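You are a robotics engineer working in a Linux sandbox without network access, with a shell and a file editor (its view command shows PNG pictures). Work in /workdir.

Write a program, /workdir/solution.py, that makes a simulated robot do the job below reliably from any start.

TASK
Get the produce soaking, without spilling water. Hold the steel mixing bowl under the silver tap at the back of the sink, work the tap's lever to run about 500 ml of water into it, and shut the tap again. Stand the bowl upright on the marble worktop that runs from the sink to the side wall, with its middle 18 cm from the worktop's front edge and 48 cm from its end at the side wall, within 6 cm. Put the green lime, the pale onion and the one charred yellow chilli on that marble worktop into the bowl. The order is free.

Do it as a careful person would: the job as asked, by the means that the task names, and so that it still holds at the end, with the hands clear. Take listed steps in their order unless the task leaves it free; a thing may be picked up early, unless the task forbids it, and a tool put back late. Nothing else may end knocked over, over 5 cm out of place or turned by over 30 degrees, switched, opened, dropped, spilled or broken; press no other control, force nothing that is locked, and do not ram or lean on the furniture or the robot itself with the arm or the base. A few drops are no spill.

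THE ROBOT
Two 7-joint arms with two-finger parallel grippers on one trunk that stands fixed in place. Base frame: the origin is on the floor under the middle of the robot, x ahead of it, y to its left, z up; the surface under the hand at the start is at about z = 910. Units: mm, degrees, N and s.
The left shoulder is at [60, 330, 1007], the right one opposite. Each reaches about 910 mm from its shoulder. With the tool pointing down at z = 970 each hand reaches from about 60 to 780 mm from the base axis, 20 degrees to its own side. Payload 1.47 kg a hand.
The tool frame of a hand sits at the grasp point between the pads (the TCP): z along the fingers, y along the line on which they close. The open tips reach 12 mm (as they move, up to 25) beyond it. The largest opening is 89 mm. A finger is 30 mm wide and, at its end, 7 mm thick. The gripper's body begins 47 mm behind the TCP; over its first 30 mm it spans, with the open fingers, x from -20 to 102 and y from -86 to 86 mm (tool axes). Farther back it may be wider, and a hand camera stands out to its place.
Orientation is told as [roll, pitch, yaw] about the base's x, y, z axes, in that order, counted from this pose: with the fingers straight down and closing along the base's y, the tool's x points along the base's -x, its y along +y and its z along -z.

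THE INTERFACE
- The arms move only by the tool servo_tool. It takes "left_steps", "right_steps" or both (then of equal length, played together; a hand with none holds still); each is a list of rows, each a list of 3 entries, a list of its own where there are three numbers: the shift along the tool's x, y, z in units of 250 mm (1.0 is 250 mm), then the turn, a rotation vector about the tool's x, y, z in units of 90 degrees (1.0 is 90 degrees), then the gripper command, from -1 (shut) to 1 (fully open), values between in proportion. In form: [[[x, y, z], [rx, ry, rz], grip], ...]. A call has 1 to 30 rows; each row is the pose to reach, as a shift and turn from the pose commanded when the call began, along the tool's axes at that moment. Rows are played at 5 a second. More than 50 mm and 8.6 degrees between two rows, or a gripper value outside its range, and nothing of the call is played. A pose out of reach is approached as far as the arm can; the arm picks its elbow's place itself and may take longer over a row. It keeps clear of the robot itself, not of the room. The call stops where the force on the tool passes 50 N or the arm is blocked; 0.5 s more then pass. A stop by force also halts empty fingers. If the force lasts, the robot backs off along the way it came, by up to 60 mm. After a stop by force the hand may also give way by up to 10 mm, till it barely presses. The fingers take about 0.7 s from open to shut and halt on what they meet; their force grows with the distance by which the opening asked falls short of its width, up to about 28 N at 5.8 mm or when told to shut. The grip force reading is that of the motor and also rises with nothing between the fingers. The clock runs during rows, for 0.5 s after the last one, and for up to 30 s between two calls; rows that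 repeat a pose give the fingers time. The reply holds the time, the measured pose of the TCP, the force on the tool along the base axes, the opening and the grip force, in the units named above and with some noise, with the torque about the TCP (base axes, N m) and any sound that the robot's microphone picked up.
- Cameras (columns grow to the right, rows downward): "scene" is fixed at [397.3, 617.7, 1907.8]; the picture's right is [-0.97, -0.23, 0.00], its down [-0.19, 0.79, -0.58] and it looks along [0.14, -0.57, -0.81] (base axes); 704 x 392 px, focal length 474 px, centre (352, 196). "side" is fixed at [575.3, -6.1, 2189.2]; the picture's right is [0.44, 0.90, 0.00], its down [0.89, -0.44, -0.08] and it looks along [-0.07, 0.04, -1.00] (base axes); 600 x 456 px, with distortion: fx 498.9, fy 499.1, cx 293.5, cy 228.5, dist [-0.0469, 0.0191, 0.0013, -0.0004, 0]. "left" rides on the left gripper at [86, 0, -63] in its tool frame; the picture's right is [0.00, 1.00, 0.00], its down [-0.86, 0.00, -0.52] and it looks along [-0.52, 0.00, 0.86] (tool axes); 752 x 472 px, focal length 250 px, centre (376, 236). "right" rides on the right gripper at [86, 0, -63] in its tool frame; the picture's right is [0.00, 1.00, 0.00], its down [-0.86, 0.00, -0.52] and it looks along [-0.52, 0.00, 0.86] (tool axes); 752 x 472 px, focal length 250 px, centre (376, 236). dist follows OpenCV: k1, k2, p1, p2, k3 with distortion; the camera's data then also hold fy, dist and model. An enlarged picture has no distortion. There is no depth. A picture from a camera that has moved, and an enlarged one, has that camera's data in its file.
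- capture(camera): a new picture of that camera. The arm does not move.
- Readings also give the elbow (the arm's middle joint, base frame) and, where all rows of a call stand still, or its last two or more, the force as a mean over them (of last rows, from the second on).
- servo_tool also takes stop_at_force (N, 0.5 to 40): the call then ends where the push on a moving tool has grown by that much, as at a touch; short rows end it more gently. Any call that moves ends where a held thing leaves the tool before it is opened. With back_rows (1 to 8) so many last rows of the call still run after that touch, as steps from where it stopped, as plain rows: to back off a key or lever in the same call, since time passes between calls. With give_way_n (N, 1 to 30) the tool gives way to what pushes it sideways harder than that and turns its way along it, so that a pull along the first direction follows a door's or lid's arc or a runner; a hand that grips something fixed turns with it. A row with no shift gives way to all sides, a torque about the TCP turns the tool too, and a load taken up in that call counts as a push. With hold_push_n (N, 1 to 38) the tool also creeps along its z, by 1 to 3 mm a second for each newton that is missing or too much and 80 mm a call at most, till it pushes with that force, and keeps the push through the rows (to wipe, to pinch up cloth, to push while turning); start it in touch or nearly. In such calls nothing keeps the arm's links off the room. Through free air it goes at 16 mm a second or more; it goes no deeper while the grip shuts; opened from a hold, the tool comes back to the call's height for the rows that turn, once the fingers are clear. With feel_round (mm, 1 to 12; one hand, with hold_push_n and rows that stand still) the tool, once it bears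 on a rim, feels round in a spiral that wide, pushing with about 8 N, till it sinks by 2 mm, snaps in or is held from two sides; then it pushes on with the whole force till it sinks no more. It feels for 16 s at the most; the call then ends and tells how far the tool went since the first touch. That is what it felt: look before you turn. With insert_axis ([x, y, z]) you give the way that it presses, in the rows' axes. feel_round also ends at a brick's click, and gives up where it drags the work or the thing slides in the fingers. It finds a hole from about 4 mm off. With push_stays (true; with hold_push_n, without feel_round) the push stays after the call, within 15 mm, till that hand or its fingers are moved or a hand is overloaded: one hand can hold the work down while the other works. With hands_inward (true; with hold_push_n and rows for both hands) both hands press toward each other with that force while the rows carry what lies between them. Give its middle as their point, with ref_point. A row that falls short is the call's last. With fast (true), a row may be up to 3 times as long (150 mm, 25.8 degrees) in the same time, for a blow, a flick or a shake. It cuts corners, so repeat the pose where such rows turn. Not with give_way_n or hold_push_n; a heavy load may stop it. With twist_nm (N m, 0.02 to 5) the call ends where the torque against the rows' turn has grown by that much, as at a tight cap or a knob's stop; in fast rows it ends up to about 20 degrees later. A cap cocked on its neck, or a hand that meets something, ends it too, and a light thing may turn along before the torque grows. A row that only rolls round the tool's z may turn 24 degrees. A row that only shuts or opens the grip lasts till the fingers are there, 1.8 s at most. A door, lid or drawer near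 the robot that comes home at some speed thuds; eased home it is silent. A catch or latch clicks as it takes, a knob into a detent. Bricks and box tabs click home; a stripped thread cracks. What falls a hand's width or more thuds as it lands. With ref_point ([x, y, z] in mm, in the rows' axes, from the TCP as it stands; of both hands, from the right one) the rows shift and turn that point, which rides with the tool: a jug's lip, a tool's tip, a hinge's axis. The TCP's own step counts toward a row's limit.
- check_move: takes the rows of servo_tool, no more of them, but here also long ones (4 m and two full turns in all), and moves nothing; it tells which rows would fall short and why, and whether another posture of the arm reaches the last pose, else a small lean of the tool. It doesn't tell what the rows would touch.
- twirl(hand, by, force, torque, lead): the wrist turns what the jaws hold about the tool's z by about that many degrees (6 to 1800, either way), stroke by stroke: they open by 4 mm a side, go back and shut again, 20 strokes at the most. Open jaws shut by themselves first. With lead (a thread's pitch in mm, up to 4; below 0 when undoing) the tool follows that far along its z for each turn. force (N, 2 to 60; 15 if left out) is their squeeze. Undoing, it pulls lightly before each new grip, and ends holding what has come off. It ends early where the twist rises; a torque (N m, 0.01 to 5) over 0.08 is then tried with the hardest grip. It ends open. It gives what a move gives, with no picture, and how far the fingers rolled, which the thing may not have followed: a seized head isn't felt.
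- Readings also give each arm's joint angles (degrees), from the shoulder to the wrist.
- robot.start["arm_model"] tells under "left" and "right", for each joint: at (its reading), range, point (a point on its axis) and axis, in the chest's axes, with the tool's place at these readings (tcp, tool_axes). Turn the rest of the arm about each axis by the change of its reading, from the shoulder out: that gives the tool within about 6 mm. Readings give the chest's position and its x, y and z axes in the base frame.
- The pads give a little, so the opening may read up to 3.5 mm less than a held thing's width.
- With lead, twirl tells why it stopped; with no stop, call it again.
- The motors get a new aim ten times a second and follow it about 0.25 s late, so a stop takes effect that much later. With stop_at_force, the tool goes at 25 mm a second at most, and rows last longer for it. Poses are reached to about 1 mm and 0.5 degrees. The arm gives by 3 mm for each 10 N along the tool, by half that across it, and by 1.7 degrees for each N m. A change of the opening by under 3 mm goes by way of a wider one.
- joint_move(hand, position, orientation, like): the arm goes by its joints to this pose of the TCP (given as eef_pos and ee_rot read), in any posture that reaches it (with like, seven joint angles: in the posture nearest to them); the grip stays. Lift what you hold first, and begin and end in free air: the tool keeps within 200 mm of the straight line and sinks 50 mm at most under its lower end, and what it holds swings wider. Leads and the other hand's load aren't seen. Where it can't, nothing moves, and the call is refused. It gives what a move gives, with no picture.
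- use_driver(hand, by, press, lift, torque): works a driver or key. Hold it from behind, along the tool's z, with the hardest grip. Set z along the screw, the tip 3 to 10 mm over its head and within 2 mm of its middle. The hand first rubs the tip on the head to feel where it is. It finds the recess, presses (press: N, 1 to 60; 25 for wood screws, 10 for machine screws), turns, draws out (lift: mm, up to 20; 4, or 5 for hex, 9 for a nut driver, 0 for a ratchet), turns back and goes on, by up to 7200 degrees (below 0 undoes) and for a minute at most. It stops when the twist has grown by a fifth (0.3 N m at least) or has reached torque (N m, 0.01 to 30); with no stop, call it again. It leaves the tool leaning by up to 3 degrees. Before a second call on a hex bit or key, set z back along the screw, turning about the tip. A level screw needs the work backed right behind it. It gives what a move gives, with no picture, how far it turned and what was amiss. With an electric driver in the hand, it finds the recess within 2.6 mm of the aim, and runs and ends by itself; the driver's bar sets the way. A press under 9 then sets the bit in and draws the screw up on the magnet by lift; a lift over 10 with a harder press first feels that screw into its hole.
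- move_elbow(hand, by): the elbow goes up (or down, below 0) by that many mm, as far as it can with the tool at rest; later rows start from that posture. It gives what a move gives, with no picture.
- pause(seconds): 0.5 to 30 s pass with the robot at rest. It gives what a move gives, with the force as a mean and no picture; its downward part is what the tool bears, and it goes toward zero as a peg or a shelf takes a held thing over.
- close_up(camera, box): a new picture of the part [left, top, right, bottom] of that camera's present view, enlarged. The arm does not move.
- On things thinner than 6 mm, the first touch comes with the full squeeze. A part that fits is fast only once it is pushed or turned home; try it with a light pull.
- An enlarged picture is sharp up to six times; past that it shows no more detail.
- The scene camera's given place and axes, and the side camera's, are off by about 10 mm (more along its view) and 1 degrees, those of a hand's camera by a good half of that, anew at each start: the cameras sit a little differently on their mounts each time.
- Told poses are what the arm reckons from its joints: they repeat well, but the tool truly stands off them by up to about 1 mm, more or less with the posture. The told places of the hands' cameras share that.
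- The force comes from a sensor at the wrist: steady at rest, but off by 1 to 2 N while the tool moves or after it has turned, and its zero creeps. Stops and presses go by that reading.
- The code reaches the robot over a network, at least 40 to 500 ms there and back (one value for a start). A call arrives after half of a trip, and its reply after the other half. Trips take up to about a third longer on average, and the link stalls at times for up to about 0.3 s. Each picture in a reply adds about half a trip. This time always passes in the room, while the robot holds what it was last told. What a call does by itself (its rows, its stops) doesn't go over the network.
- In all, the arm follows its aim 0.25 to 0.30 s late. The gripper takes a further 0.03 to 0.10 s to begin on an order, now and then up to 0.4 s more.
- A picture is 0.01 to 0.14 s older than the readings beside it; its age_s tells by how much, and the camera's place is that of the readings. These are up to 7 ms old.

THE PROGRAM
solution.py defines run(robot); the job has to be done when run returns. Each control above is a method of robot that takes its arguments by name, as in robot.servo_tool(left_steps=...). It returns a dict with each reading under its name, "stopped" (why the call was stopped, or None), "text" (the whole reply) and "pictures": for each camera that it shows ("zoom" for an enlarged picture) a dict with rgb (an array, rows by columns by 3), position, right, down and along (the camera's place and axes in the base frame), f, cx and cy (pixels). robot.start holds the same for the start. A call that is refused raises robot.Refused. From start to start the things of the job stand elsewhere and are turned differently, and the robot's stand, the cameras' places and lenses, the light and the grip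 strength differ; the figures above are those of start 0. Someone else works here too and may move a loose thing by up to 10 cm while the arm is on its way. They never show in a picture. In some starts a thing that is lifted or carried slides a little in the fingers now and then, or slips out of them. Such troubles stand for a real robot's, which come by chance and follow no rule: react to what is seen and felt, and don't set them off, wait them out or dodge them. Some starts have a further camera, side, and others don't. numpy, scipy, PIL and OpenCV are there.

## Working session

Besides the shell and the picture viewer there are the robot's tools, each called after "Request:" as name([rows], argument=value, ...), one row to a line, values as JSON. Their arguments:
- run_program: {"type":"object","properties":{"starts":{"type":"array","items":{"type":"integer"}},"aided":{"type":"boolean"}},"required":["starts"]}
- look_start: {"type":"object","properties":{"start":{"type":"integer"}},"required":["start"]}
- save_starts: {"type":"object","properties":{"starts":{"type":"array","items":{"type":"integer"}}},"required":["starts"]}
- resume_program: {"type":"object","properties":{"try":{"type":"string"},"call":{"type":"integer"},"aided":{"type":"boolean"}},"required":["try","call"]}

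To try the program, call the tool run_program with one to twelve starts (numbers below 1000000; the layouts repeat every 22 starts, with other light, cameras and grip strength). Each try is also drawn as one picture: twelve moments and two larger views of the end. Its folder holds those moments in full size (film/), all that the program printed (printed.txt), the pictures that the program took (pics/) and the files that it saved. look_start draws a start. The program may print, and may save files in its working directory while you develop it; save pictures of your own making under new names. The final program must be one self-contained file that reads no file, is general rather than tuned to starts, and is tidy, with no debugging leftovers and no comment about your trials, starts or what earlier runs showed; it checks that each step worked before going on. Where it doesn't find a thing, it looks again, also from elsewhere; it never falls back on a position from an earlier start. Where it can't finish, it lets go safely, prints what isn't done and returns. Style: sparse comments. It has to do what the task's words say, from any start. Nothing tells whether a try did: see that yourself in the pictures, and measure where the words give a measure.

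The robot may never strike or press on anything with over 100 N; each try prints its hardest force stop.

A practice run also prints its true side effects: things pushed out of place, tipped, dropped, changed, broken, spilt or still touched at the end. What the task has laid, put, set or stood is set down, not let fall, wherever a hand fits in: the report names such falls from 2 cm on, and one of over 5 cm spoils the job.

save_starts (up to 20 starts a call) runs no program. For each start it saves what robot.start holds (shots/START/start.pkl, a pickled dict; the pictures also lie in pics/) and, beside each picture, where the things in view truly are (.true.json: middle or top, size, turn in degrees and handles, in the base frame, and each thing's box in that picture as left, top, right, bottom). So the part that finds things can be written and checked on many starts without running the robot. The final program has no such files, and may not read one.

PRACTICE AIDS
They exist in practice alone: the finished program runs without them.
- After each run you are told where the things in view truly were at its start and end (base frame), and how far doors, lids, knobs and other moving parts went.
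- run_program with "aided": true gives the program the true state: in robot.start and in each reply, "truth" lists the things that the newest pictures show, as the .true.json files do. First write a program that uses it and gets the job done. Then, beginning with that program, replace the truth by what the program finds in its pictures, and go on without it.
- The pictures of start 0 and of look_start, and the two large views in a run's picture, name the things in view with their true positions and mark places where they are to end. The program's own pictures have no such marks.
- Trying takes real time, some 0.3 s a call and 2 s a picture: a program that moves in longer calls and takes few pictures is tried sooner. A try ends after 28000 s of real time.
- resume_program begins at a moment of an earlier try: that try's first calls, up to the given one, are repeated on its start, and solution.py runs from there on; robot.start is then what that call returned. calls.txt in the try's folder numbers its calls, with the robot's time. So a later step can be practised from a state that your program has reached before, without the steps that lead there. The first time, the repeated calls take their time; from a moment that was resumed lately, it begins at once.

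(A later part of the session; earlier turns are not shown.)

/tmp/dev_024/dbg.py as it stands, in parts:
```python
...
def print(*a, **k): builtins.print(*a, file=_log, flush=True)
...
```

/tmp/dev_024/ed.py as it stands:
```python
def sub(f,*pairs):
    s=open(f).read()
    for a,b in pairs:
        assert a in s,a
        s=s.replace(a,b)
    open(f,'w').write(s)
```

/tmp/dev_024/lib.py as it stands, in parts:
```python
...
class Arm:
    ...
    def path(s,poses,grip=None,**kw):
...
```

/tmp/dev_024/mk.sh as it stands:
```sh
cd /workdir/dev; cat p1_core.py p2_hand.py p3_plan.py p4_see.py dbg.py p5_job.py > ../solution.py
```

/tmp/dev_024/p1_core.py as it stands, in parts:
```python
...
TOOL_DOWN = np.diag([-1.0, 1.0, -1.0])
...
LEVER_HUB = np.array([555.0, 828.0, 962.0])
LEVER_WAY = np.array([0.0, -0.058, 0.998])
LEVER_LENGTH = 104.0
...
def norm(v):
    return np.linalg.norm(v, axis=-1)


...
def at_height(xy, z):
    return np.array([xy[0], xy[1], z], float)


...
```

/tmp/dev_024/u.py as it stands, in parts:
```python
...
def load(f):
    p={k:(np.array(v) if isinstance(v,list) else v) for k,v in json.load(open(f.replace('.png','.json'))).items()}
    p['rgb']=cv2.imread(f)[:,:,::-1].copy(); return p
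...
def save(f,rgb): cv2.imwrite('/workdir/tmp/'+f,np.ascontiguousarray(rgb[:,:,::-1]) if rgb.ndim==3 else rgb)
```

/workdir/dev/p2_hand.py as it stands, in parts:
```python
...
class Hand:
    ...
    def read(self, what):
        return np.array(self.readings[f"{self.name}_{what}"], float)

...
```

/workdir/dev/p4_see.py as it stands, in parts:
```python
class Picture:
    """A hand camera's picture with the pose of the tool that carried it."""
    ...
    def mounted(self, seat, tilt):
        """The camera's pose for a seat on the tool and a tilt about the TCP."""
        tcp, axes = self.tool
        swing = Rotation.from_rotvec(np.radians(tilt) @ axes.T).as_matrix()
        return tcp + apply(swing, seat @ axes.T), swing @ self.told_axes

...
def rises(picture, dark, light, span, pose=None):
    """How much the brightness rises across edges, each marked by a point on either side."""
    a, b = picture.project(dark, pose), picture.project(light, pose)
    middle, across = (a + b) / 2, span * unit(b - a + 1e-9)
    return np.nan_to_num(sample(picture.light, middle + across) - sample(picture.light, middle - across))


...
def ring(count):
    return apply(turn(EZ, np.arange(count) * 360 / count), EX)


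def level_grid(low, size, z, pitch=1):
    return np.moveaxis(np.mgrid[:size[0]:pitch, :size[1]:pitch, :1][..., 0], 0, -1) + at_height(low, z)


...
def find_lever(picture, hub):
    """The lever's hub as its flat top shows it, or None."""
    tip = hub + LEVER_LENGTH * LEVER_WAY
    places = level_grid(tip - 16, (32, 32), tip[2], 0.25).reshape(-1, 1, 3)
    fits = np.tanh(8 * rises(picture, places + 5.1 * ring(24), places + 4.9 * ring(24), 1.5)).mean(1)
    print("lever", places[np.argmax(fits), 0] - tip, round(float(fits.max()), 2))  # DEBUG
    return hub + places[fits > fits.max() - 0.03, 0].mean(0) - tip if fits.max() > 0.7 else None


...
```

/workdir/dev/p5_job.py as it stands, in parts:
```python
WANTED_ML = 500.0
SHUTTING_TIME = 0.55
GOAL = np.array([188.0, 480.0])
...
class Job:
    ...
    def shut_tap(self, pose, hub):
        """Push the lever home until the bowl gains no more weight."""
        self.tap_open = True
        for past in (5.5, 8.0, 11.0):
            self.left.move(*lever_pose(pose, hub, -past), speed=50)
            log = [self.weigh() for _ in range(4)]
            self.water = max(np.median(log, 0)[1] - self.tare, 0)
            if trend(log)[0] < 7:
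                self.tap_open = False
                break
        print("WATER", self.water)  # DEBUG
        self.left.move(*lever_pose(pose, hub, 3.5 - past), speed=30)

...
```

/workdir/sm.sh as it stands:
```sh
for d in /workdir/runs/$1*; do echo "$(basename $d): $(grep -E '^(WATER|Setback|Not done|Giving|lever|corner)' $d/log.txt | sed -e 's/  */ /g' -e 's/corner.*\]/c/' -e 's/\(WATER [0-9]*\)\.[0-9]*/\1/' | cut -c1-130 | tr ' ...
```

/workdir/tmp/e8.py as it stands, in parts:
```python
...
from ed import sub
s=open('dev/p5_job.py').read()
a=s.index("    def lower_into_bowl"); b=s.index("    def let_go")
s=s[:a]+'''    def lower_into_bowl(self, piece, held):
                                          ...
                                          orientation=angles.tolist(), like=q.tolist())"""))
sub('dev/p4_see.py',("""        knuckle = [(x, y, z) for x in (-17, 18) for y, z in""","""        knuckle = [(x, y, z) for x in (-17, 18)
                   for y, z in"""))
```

```bash
cd /workdir && python3 - <<'E'
import re,glob,numpy as np
np.set_printoptions(precision=0,suppress=True,linewidth=200)
for f in sorted(glob.glob('/workdir/runs/02[89]*/log.txt')+glob.glob('/workdir/runs/030*/log.txt')):
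    L=open(f).read()
    M=re.findall(r'servo l t(\S+) p \[(.*?)\] F (\[.*?\]) T \S+ \S+ \S+ o (1\d\.\d|[5-9]\.\d)',L)
    c=float(re.search(r'corner \[ *(\S+)',L)[1])
    print(f[14:-8].ljust(16),round(c),*[f"| x{float(m[1].split()[0])-c:.0f} Fx{eval(m[2])[0]:.0f}" for m in M])
E
python3 -c "
from PIL import Image
m=Image.open('/workdir/runs/030_start370460/pics/035_left.png'); m.crop((276,140,476,290)).resize((1000,750),Image.LANCZOS).save('/workdir/tmp/v.png')"
```

```text
028_start191753  370 | x550 Fx-2 | x533 Fx10 | x551 Fx-26 | x551 Fx-6
028_start240232  321 | x551 Fx0 | x533 Fx9 | x553 Fx-18 | x553 Fx-1
028_start241120  271 | x551 Fx0 | x535 Fx11 | x555 Fx-11 | x555 Fx3
028_start287856  320 | x550 Fx0 | x534 Fx11 | x552 Fx-25 | x552 Fx-3
028_start303082  319 | x553 Fx-0 | x536 Fx11 | x556 Fx-16 | x556 Fx2
028_start311769  320 | x552 Fx0 | x536 Fx12 | x552 Fx-29 | x552 Fx-10
028_start3654    369 | x553 Fx0 | x536 Fx12 | x555 Fx-24 | x555 Fx-5
028_start418214  320 | x550 Fx-1 | x534 Fx11 | x554 Fx-20 | x554 Fx-2
028_start453321  320 | x550 Fx-1 | x535 Fx10 | x553 Fx-22 | x553 Fx-6
028_start778555  370 | x551 Fx0 | x534 Fx10 | x552 Fx-23 | x552 Fx-3
028_start8773    371 | x549 Fx0 | x532 Fx11 | x550 Fx-24 | x550 Fx-4
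029_start255028  319 | x551 Fx-0 | x535 Fx10 | x552 Fx-4 | x552 Fx-11
029_start267508  320 | x550 Fx-1 | x534 Fx10 | x554 Fx-18 | x554 Fx-1
029_start442390  320 | x551 Fx-0 | x534 Fx11 | x552 Fx-26 | x552 Fx-8
029_start447994  322 | x549 Fx0 | x533 Fx11 | x550 Fx-27 | x550 Fx-6
029_start456405  221 | x551 Fx-1 | x535 Fx10 | x551 Fx-26 | x551 Fx-11
029_start513452  320 | x552 Fx0 | x535 Fx10 | x557 Fx-9 | x556 Fx6
029_start682397  370 | x551 Fx-0 | x534 Fx9 | x553 Fx-24 | x553 Fx0
029_start694239  320 | x551 Fx0 | x534 Fx11 | x554 Fx-19 | x554 Fx-1
029_start694927  370 | x552 Fx-0 | x534 Fx9 | x555 Fx-19 | x555 Fx0
029_start83281   320 | x550 Fx-0 | x536 Fx11 | x552 Fx-27 | x552 Fx-8
029_start96275   320 | x552 Fx0 | x535 Fx10 | x555 Fx-13 | x555 Fx3
030_start14189   269 | x552 Fx-0 | x536 Fx12 | x553 Fx-22 | x553 Fx-7
030_start27157   370 | x550 Fx-0 | x534 Fx10 | x552 Fx-24 | x552 Fx-8
030_start34073   370 | x551 Fx0 | x534 Fx10 | x552 Fx-24 | x552 Fx-7
030_start370460  371 | x550 Fx-0 | x533 Fx10 | x553 Fx-24 | x553 Fx0
030_start516754  321 | x550 Fx0 | x534 Fx10 | x555 Fx-12 | x555 Fx4
030_start529061  321 | x550 Fx-1 | x534 Fx12 | x550 Fx-30 | x550 Fx-11
030_start543736  320 | x552 Fx-1 | x536 Fx10 | x552 Fx-25 | x552 Fx-9
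030_start583990  269 | x553 Fx-0 | x537 Fx11 | x555 Fx-20 | x555 Fx-4
030_start604975  370 | x550 Fx0 | x534 Fx10 | x551 Fx-27 | x551 Fx-8
030_start792738  320 | x550 Fx0 | x534 Fx10 | x552 Fx-17 | x552 Fx-3
030_start835206  370 | x552 Fx-0 | x535 Fx10 | x553 Fx-22 | x553 Fx-5
```

View /workdir/tmp/v.png

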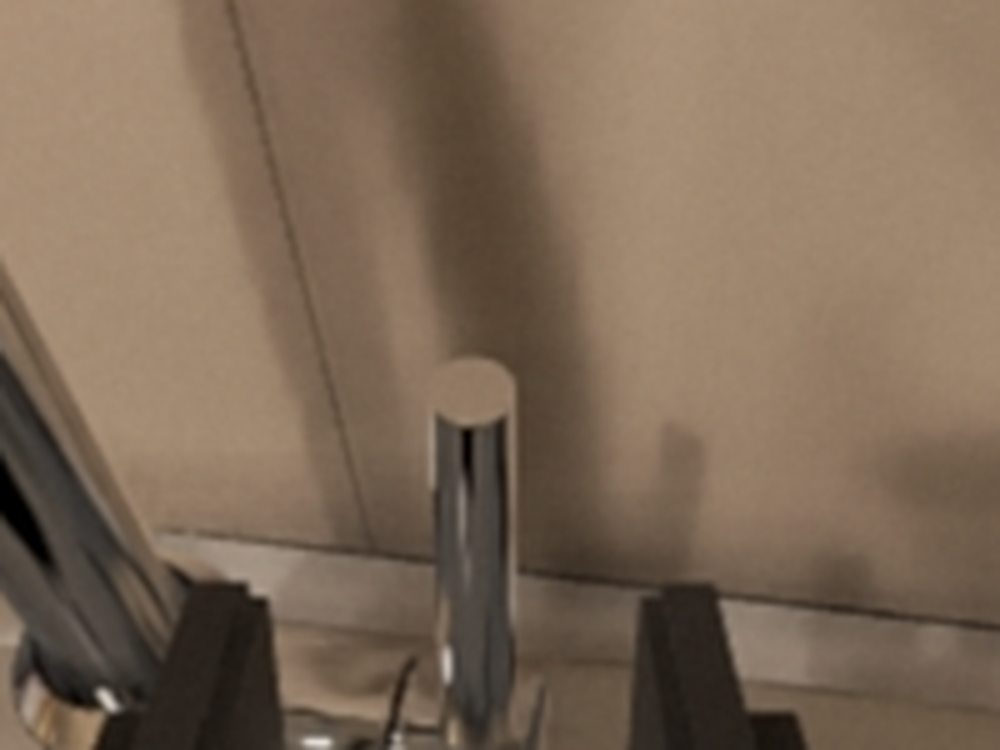

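```bash
cd /workdir && cat > tmp/l1.py <<'E'
import glob,re,json,sys
src=''.join(open('/workdir/dev/'+f).read() for f in ('p1_core.py','p2_hand.py','p3_plan.py','p4_see.py'))
exec('\n'.join(l for l in src.split('\n') if '# DEBUG' not in l))
out=[]
for d in sorted(glob.glob('runs/02[89]*')+glob.glob('runs/030*')):
    L=open(d+'/log.txt').read(); c=np.array(re.search(r'corner \[(.*)\]',L)[1].split(),float); seat=np.array(re.search(r'seat \[(.*)\]',L)[1].split(),float)
    ns=re.findall(r'#(\d+) capture left',L)[1:]; fs=sorted(glob.glob(d+'/pics/*_left.png'))[2:]
    for n,f in zip(ns,fs):
        t=json.load(open(d+'/t%03d.json'%int(n))); shot=json.load(open(f[:-3]+'json')); shot['rgb']=cv2.imread(f)[...,::-1]
        tool=(np.array(t['left_eef_pos']),Rotation.from_euler('xyz',t['left_ee_rot'],degrees=True).as_matrix()@TOOL_DOWN)
        p=Picture(shot,tool,t['left_opening']); p.place,p.axes=p.mounted(seat,c[2:5])
        tip=at_height(c,0)+LEVER_HUB+LEVER_LENGTH*LEVER_WAY
        places = level_grid(tip - 24, (48, 48), tip[2], 0.5).reshape(-1, 1, 3)
        fits = np.tanh(8 * rises(p, places + 5.1 * ring(24), places + 4.9 * ring(24), 1.5)).mean(1)
        far=norm(places[:,0]-places[fits.argmax(),0])>3
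        out.append((round(float(fits.max()),2),round(float(fits[far].max()),2)))
print(sorted(out)[:12]); print(sorted(o[1] for o in out)[-12:])
E
python3 tmp/l1.py
```

```text
[(0.79, 0.5), (0.81, 0.49), (0.82, 0.71), (0.82, 0.74), (0.85, 0.75), (0.86, 0.69), (0.87, 0.68), (0.88, 0.61), (0.88, 0.64), (0.88, 0.69), (0.9, 0.6), (0.9, 0.69)]
[0.71, 0.71, 0.71, 0.72, 0.73, 0.73, 0.74, 0.74, 0.75, 0.76, 0.82, 0.83]
```

```bash
cd /workdir && sed -i 's/out.append((round(float(fits.max()),2),round(float(fits\[far\].max()),2)))/out.append((round(float(fits.max()-fits[far].max()),2),round(float(fits.max()),2),(places[far][fits[far].argmax(),0]-places[fits.argmax(),0])[:2].tolist()))/; s/^print.*/print(*sorted(out)[:20],sep="\\n")/' tmp/l1.py && python3 tmp/l1.py
```

```text
(0.08, 0.82, [-20.5, 21.5])
(0.1, 0.85, [-22.0, 21.0])
(0.11, 0.82, [-20.5, 22.5])
(0.17, 0.86, [-19.5, 22.5])
(0.17, 0.93, [-17.5, 11.0])
(0.17, 0.99, [-19.5, 15.0])
(0.17, 1.0, [-19.0, 15.5])
(0.19, 0.88, [-16.5, 25.0])
(0.2, 0.87, [-16.5, 23.0])
(0.2, 0.91, [-19.5, 9.499999999999972])
(0.21, 0.9, [-16.0, 0.0])
(0.22, 0.93, [-18.0, 11.499999999999972])
(0.22, 0.95, [-21.5, 11.5])
(0.23, 0.96, [-21.5, 11.5])
(0.23, 0.97, [-18.5, 22.49999999999997])
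(0.24, 0.88, [4.0, -0.5])
(0.24, 0.94, [-17.5, 11.499999999999972])
(0.26, 0.88, [5.0, -1.5])
(0.27, 0.94, [-17.0, 10.499999999999972])
(0.27, 0.96, [-21.5, 9.499999999999972])
```

```bash
cd /workdir && python3 - <<'E'
import sys; sys.path.insert(0,'dev')
from ed import sub
sub('dev/p4_see.py',("level_grid(tip - 16, (32, 32), tip[2], 0.25)","level_grid(tip[:2] - [14, 10], (24, 20), tip[2], 0.25)"),("if fits.max() > 0.7 else","if fits.max() > 0.6 else"))
sub('dev/p5_job.py',("-past), speed=50)","-past), speed=38)"),("SHUTTING_TIME = 0.55","SHUTTING_TIME = 0.6"))
E
bash dev/mk.sh; python3 - <<'E'
import re,glob,numpy as np
fs=sorted(glob.glob('/workdir/runs/02[01478 9]*/log.txt')+glob.glob('/workdir/runs/030*/log.txt'))
T=''.join(open(f).read() for f in fs)
def low(p,n=14): print(p,sorted(float(x) for x in re.findall(p,T,re.M))[:n])
low(r'^seat .* (\S+)$'); low(r'^corner .* (\S+)$'); low(r'^circles 20.0 .* (\S+)$',40)
for n in ('lime','onion'):
  for z in ('910','922'):
    v=np.array([float(x) for x in re.findall(r'^round %s %s.* (\S+)$'%(n,z),T,re.M)]); print(n,z,np.histogram(v,np.arange(-.1,1.15,.1))[0])
v=np.array(re.findall(r'^chilli \[.*\] \S+ (\d+) (\d+)',T,re.M),int); print(np.sort(v[:,0])[[0,1,2,3,-3,-2,-1]],np.sort(v[:,1])[:10])
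print(re.findall('Not done.*',T))
E
```

```text
^seat .* (\S+)$ [0.5, 0.51, 0.52, 0.52, 0.52, 0.53, 0.54, 0.54, 0.54, 0.54, 0.54, 0.55, 0.55, 0.55]
^corner .* (\S+)$ [0.61, 0.61, 0.62, 0.62, 0.62, 0.62, 0.63, 0.63, 0.63, 0.64, 0.64, 0.64, 0.64, 0.64]
^circles 20.0 .* (\S+)$ [0.32, 0.33, 0.33, 0.33, 0.33, 0.33, 0.33, 0.33, 0.33, 0.33, 0.34, 0.34, 0.34, 0.34, 0.34, 0.35, 0.35, 0.35, 0.35, 0.35, 0.35, 0.36, 0.36, 0.36, 0.36, 0.36, 0.36, 0.36, 0.36, 0.37, 0.37, 0.37, 0.37, 0.37, 0.37, 0.37, 0.37, 0.37, 0.37, 0.37]
lime 910 [  0 208   7   3   0   0   1   3  19  49 266  70]
lime 922 [  0 465   1   1   0   2   2   8   8  13 143   3]
onion 910 [  0 102   0   1   0   0   0   1   9  69 396   0]
onion 922 [  0 543   1   1   3  24  34  23  15   2   0   0]
[1346 1368 1374 1374 1830 1866 1912] [898 918 921 922 955 956 958 959 959 963]
[]
```

Request:
run_program(starts=[492371,740573,881792,523947,214764,491240,398570,787084,133868,451588,457846])

```text
start 492371: the program ran to its end; ended at 301 s after 144 calls; force stops 0; side effects: none; picture: runs/031_start492371/film.png
truly, at the start (base frame, mm): steel mixing bowl middle [531.0, -80.0, 972.0], turned -90.0 degrees; sink unit worktop top [635.0, -269.0, 910.0], turned -90.0 degrees; roasted chilli middle [354.0, -337.0, 920.0], turned 100.0 degrees; lime middle [568.0, -327.0, 934.0]; onion middle [797.0, -150.0, 949.0], turned 135.0 degrees
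truly, at the end (base frame, mm): steel mixing bowl middle [506.0, -96.0, 972.0], turned -72.0 degrees; sink unit worktop top [635.0, -269.0, 910.0], turned -90.0 degrees; lime middle [466.0, -73.0, 940.0]; onion middle [540.0, -93.0, 953.0], turned 143.0 degrees; sponge middle [530.0, 650.0, 926.0]; tap spout middle [797.0, 318.0, 1182.0], turned to 0.0 degrees (shut 0.0, open 60.0)
truly, parts that move: tap spout turns from 0 (shut) to 60 (open) degrees: 0 at the start, 0 to 0 on the way, 0 at the end; tap lever turns from 0 (shut) to 40 (open) degrees: 0 at the start, 0 to 14.7 on the way, -0 at the end

start 740573: the program ran to its end; ended at 239 s after 125 calls; force stops 0; side effects: none; picture: runs/031_start740573/film.png
truly, at the start (base frame, mm): steel mixing bowl middle [731.0, -92.0, 972.0], turned -5.0 degrees; sink unit worktop top [685.0, -220.0, 910.0], turned -90.0 degrees; roasted chilli middle [692.0, -291.0, 920.0], turned 111.0 degrees; lime middle [486.0, -279.0, 934.0]; onion middle [579.0, -356.0, 949.0], turned 100.0 degrees
truly, at the end (base frame, mm): steel mixing bowl middle [550.0, -39.0, 972.0], turned 15.0 degrees; sink unit worktop top [685.0, -220.0, 910.0], turned -90.0 degrees; lime middle [508.0, -29.0, 939.0]; onion middle [563.0, -76.0, 956.0], turned -171.0 degrees
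truly, parts that move: tap spout turns from 0 (shut) to 60 (open) degrees: 0 at the start, 0 to 0 on the way, 0 at the end; tap lever turns from 0 (shut) to 40 (open) degrees: 0 at the start, 0 to 15.5 on the way, -0 at the end; sink unit cupboard door turns from 0 (shut) to 94 (open) degrees: 0 at the start, 0 to 0 on the way, 0 at the end

start 881792: the program ran to its end; ended at 266 s after 123 calls; force stops 0; side effects: none; picture: runs/031_start881792/film.png
truly, at the start (base frame, mm): steel mixing bowl middle [443.0, -113.0, 972.0], turned -71.0 degrees; sink unit worktop top [635.0, -270.0, 910.0], turned -90.0 degrees; roasted chilli middle [520.0, -510.0, 920.0], turned -61.0 degrees; lime middle [713.0, -385.0, 934.0]; onion middle [655.0, -495.0, 949.0], turned 61.0 degrees
truly, at the end (base frame, mm): steel mixing bowl middle [510.0, -93.0, 972.0], turned -48.0 degrees; sink unit worktop top [635.0, -270.0, 910.0], turned -90.0 degrees; roasted chilli middle [530.0, -60.0, 924.0], turned -31.0 degrees; lime middle [467.0, -90.0, 939.0]; onion middle [527.0, -126.0, 955.0], turned 115.0 degrees; sponge middle [530.0, 650.0, 926.0]; tap spout middle [797.0, 318.0, 1182.0], turned to 0.0 degrees (shut 0.0, open 60.0)
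truly, parts that move: tap spout turns from 0 (shut) to 60 (open) degrees: 0 at the start, 0 to 0 on the way, 0 at the end; tap lever turns from 0 (shut) to 40 (open) degrees: 0 at the start, 0 to 14.9 on the way, -0 at the end

start 523947: the program ran to its end; ended at 263 s after 123 calls; force stops 0; side effects: none; picture: runs/031_start523947/film.png
truly, at the start (base frame, mm): steel mixing bowl middle [586.0, -80.0, 972.0], turned -90.0 degrees; sink unit worktop top [685.0, -270.0, 910.0], turned -90.0 degrees; roasted chilli middle [477.0, -372.0, 920.0], turned 87.0 degrees; lime middle [671.0, -466.0, 934.0]; onion middle [779.0, -274.0, 949.0], turned 155.0 degrees
truly, at the end (base frame, mm): steel mixing bowl middle [558.0, -93.0, 972.0], turned -88.0 degrees; sink unit worktop top [685.0, -270.0, 910.0], turned -90.0 degrees; roasted chilli middle [604.0, -79.0, 927.0], turned 102.0 degrees; lime middle [536.0, -130.0, 939.0]; onion middle [531.0, -62.0, 955.0], turned 136.0 degrees; sponge middle [580.0, 650.0, 926.0]
truly, parts that move: tap lever turns from 0 (shut) to 40 (open) degrees: 0 at the start, 0 to 15.8 on the way, -0 at the end; tap spout turns from 0 (shut) to 60 (open) degrees: 0 at the start, 0 to 0 on the way, 0 at the end; sink unit cupboard door turns from 0 (shut) to 94 (open) degrees: 0 at the start, 0 to 0 on the way, 0 at the end

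start 214764: the program ran to its end; ended at 244 s after 122 calls; force stops 0; side effects: none; picture: runs/031_start214764/film.png
truly, at the start (base frame, mm): steel mixing bowl middle [541.0, -62.0, 972.0], turned 8.0 degrees; sink unit worktop top [585.0, -270.0, 910.0], turned -90.0 degrees; roasted chilli middle [355.0, -305.0, 920.0], turned 103.0 degrees; lime middle [686.0, -413.0, 934.0]; onion middle [708.0, -298.0, 949.0], turned 102.0 degrees
truly, at the end (base frame, mm): steel mixing bowl middle [454.0, -94.0, 972.0], turned 5.0 degrees; sink unit worktop top [585.0, -270.0, 910.0], turned -90.0 degrees; roasted chilli middle [489.0, -119.0, 926.0], turned -112.0 degrees; lime middle [460.0, -48.0, 940.0]; onion middle [453.0, -100.0, 950.0], turned 120.0 degrees; tap spout middle [747.0, 318.0, 1182.0], turned to 0.0 degrees (shut 0.0, open 60.0); dish soap block middle [650.0, 655.0, 928.0], turned -90.0 degrees; soap dish middle [650.0, 655.0, 918.0], turned -90.0 degrees
truly, parts that move: tap spout turns from 0 (shut) to 60 (open) degrees: 0 at the start, 0 to 0 on the way, 0 at the end; tap lever turns from 0 (shut) to 40 (open) degrees: 0 at the start, 0 to 14.8 on the way, 0 at the end; sink unit cupboard door turns from 0 (shut) to 94 (open) degrees: 0 at the start, 0 to 0 on the way, 0 at the end

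start 491240: the program ran to its end; ended at 273 s after 123 calls; force stops 0; side effects: none; picture: runs/031_start491240/film.png
truly, at the start (base frame, mm): steel mixing bowl middle [592.0, -130.0, 972.0], turned -90.0 degrees; sink unit worktop top [685.0, -319.0, 910.0], turned -90.0 degrees; roasted chilli middle [461.0, -337.0, 920.0], turned -17.0 degrees; lime middle [821.0, -212.0, 934.0]; onion middle [793.0, -332.0, 949.0], turned 94.0 degrees
truly, at the end (base frame, mm): steel mixing bowl middle [550.0, -145.0, 972.0], turned -70.0 degrees; sink unit worktop top [685.0, -319.0, 910.0], turned -90.0 degrees; roasted chilli middle [555.0, -101.0, 925.0], turned -14.0 degrees; lime middle [591.0, -167.0, 940.0]; onion middle [519.0, -166.0, 955.0], turned 152.0 degrees; sponge middle [580.0, 600.0, 926.0]
truly, parts that move: tap lever turns from 0 (shut) to 40 (open) degrees: 0 at the start, 0 to 14.7 on the way, -0 at the end; tap spout turns from 0 (shut) to 60 (open) degrees: 0 at the start, 0 to 0 on the way, 0 at the end

start 398570: the program ran to its end; ended at 270 s after 121 calls; force stops 0; side effects: none; picture: runs/031_start398570/film.png
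truly, at the start (base frame, mm): steel mixing bowl middle [644.0, -125.0, 972.0], turned 0.0 degrees; sink unit worktop top [635.0, -319.0, 910.0], turned -90.0 degrees; roasted chilli middle [374.0, -372.0, 920.0], turned 50.0 degrees; lime middle [548.0, -389.0, 934.0]; onion middle [704.0, -480.0, 949.0], turned 173.0 degrees
truly, at the end (base frame, mm): steel mixing bowl middle [507.0, -146.0, 972.0], turned 30.0 degrees; sink unit worktop top [635.0, -319.0, 910.0], turned -90.0 degrees; roasted chilli middle [492.0, -184.0, 924.0], turned -1.0 degrees; lime middle [478.0, -113.0, 939.0]; onion middle [546.0, -139.0, 957.0], turned -152.0 degrees; sponge middle [530.0, 600.0, 926.0]
truly, parts that move: tap spout turns from 0 (shut) to 60 (open) degrees: 0 at the start, 0 to 0 on the way, 0 at the end; tap lever turns from 0 (shut) to 40 (open) degrees: 0 at the start, 0 to 13.3 on the way, -0 at the end; sink unit cupboard door turns from 0 (shut) to 94 (open) degrees: 0 at the start, 0 to 0 on the way, 0 at the end

start 787084: the program ran to its end; ended at 273 s after 140 calls; force stops 0; side effects: none; picture: runs/031_start787084/film.png
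truly, at the start (base frame, mm): steel mixing bowl middle [527.0, -28.0, 972.0], turned 170.0 degrees; sink unit worktop top [635.0, -219.0, 910.0], turned -90.0 degrees; roasted chilli middle [362.0, -353.0, 920.0], turned -28.0 degrees; lime middle [500.0, -388.0, 934.0]; onion middle [843.0, -226.0, 949.0], turned -176.0 degrees
truly, at the end (base frame, mm): steel mixing bowl middle [503.0, -42.0, 972.0], turned 174.0 degrees; sink unit worktop top [635.0, -219.0, 910.0], turned -90.0 degrees; roasted chilli middle [474.0, -71.0, 924.0], turned -28.0 degrees; lime middle [498.0, 0.0, 938.0]; onion middle [517.0, -48.0, 948.0], turned 84.0 degrees; sponge middle [530.0, 700.0, 926.0]; tap spout middle [797.0, 368.0, 1182.0], turned to 0.0 degrees (shut 0.0, open 60.0)
truly, parts that move: tap spout turns from 0 (shut) to 60 (open) degrees: 0 at the start, 0 to 0 on the way, 0 at the end; tap lever turns from 0 (shut) to 40 (open) degrees: 0 at the start, 0 to 14.7 on the way, -0 at the end

start 133868: the program ran to its end; ended at 275 s after 121 calls; force stops 0; side effects: none; picture: runs/031_start133868/film.png
truly, at the start (base frame, mm): steel mixing bowl middle [483.0, -56.0, 972.0], turned 180.0 degrees; sink unit worktop top [685.0, -270.0, 910.0], turned -90.0 degrees; roasted chilli middle [498.0, -477.0, 920.0], turned 30.0 degrees; lime middle [573.0, -340.0, 934.0]; onion middle [829.0, -119.0, 949.0], turned 142.0 degrees
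truly, at the end (base frame, mm): steel mixing bowl middle [551.0, -89.0, 972.0], turned -150.0 degrees; sink unit worktop top [685.0, -270.0, 910.0], turned -90.0 degrees; roasted chilli middle [517.0, -76.0, 925.0], turned 44.0 degrees; lime middle [542.0, -123.0, 938.0]; onion middle [590.0, -76.0, 957.0], turned -48.0 degrees; sponge middle [580.0, 650.0, 926.0]
truly, parts that move: tap spout turns from 0 (shut) to 60 (open) degrees: 0 at the start, 0 to 0 on the way, 0 at the end; tap lever turns from 0 (shut) to 40 (open) degrees: 0 at the start, 0 to 15.1 on the way, -0 at the end

start 451588: the program ran to its end; ended at 280 s after 127 calls; force stops 0; side effects: none; picture: runs/031_start451588/film.png
truly, at the start (base frame, mm): steel mixing bowl middle [488.0, -30.0, 972.0], turned -179.0 degrees; sink unit worktop top [635.0, -220.0, 910.0], turned -90.0 degrees; roasted chilli middle [455.0, -276.0, 920.0], turned -44.0 degrees; lime middle [430.0, -411.0, 934.0]; onion middle [556.0, -382.0, 949.0], turned -3.0 degrees
truly, at the end (base frame, mm): steel mixing bowl middle [509.0, -44.0, 972.0], turned -156.0 degrees; sink unit worktop top [635.0, -220.0, 910.0], turned -90.0 degrees; lime middle [483.0, -80.0, 939.0]; onion middle [497.0, -10.0, 954.0], turned -116.0 degrees; tap spout middle [797.0, 368.0, 1182.0], turned to 0.0 degrees (shut 0.0, open 60.0)
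truly, parts that move: tap spout turns from 0 (shut) to 60 (open) degrees: 0 at the start, 0 to 0 on the way, 0 at the end; tap lever turns from 0 (shut) to 40 (open) degrees: 0 at the start, 0 to 14.8 on the way, -0 at the end; sink unit cupboard door turns from 0 (shut) to 94 (open) degrees: 0 at the start, 0 to 0 on the way, 0 at the end

start 457846: the program ran to its end; ended at 251 s after 127 calls; force stops 0; side effects: none; picture: runs/031_start457846/film.png
truly, at the start (base frame, mm): steel mixing bowl middle [473.0, -79.0, 972.0], turned -4.0 degrees; sink unit worktop top [635.0, -270.0, 910.0], turned -90.0 degrees; roasted chilli middle [421.0, -403.0, 920.0], turned 12.0 degrees; lime middle [746.0, -192.0, 934.0]; onion middle [717.0, -373.0, 949.0], turned -144.0 degrees
truly, at the end (base frame, mm): steel mixing bowl middle [503.0, -90.0, 972.0], turned -15.0 degrees; sink unit worktop top [635.0, -270.0, 910.0], turned -90.0 degrees; roasted chilli middle [477.0, -123.0, 924.0], turned 132.0 degrees; lime middle [538.0, -114.0, 938.0]; onion middle [511.0, -51.0, 955.0], turned 160.0 degrees; sponge middle [530.0, 650.0, 926.0]; tap spout middle [797.0, 318.0, 1182.0], turned to 0.0 degrees (shut 0.0, open 60.0)
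truly, parts that move: tap spout turns from 0 (shut) to 60 (open) degrees: 0 at the start, 0 to 0 on the way, 0 at the end; tap lever turns from 0 (shut) to 40 (open) degrees: 0 at the start, 0 to 14.1 on the way, 0 at the end
```

```bash
cd /workdir && bash sm.sh 031; python3 tmp/ring.py 031 | sed 's/np.float64//g' | cut -c1-100 | head -11
```

```text
031_start133868: c 0.72;lever [1.2 0. 0. ] 0.99;WATER 501;lever [-0.2 0.2 0. ] 0.99;
031_start214764: c 0.66;lever [0.5 0. 0. ] 1.0;WATER 500;lever [0. 0. 0.] 1.0;
031_start398570: c 0.68;lever [1. 0. 0.] 0.97;WATER 509;lever [-0.8 0.5 0. ] 0.95;
031_start451588: c 0.59;lever [ 0.2 -1. 0. ] 0.91;WATER 484;lever [ 0. -0.5 0. ] 0.9;
031_start457846: c 0.67;lever [0.5 0. 0. ] 0.89;WATER 493;lever [0. 0. 0.] 0.9;
031_start491240: c 0.76;lever [1. 0.2 0. ] 0.91;WATER 508;lever [ 0. -0.2 0. ] 0.92;
031_start492371: c 0.7;lever [ 2. -2. 0.] 0.95;WATER 502;lever [-0.2 0.2 0. ] 0.95;
031_start523947: c 0.69;lever [ 1. -3.5 0. ] 0.98;WATER 502;lever [-0.2 0. 0. ] 0.95;
031_start740573: c 0.68;lever [-0.2 1. 0. ] 0.95;WATER 508;lever [-0.2 -0.2 0. ] 0.95;
031_start787084: c 0.73;Setback: the bowl isn't where it was;lever [0. 0. 0.] 0.95;WATER 516;lever [-0.2 0. 0. ] 0.95;
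031_start881792: c 0.71;lever [ 1.8 -1.2 0. ] 0.97;WATER 512;lever [0.5 0.2 0. ] 0.95;
031_start133868 501 F 494 T 489 dryT 329 arm 179 open 12.7 15.6 [(86.2), (87.3), (89.3), (92.0)]
031_start214764 501 F 495 T 493 dryT 338 arm 185 open 16.5 19.5 [(86.1), (87.3), (88.7), (92.0)]
031_start398570 509 F 517 T 495 dryT 336 arm 180 open 14.9 17.3 [(86.6), (87.6), (89.2), (92.2)]
031_start451588 484 F 473 T 458 dryT 354 arm 185 open 15.1 17.6 [(85.9), (87.4), (88.1), (91.5)]
031_start457846 493 F 490 T 490 dryT 323 arm 179 open 18.4 18.4 [(86.8), (87.8), (90.4), (92.7)]
031_start491240 509 F 541 T 494 dryT 338 arm 177 open 12.0 15.2 [(87.3), (88.7), (91.7), (93.5)]
031_start492371 502 F 536 T 488 dryT 353 arm 178 open 12.5 15.4 [(87.2), (88.5), (92.6), (93.1)]
031_start523947 503 F 508 T 493 dryT 335 arm 180 open 15.2 17.9 [(86.3), (87.2), (88.9), (91.9)]
031_start740573 509 F 490 T 493 dryT 349 arm 192 open 12.9 15.2 [(86.4), (87.9), (91.3), (92.0)]
031_start787084 517 F 500 T 491 dryT 332 arm 179 open 13.3 16.0 [(87.1), (87.8), (89.8), (92.7)]
031_start881792 513 F 484 T 512 dryT 332 arm 180 open 14.3 16.8 [(87.1), (88.0), (91.1), (93.1)]
```

```bash
cd /workdir && cat dev/final.sh && grep -n "0\.45\|def find_seat" dev/p*.py && wc -l dev/p*.py
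```

```text
cd /workdir/dev; cat p1_core.py p2_hand.py p3_plan.py p4_see.py p5_job.py | grep -v "# DEBUG" > ../solution.py
dev/p4_see.py:101:def find_seat(picture):
dev/p4_see.py:118:    return seat if fit > 0.45 else None
dev/p4_see.py:172:def find_bowl(picture, room, least=0.45):
  289 dev/p1_core.py
  119 dev/p2_hand.py
  399 dev/p3_plan.py
  273 dev/p4_see.py
   16 dev/p4_truth.py
  417 dev/p5_job.py
 1513 total
```

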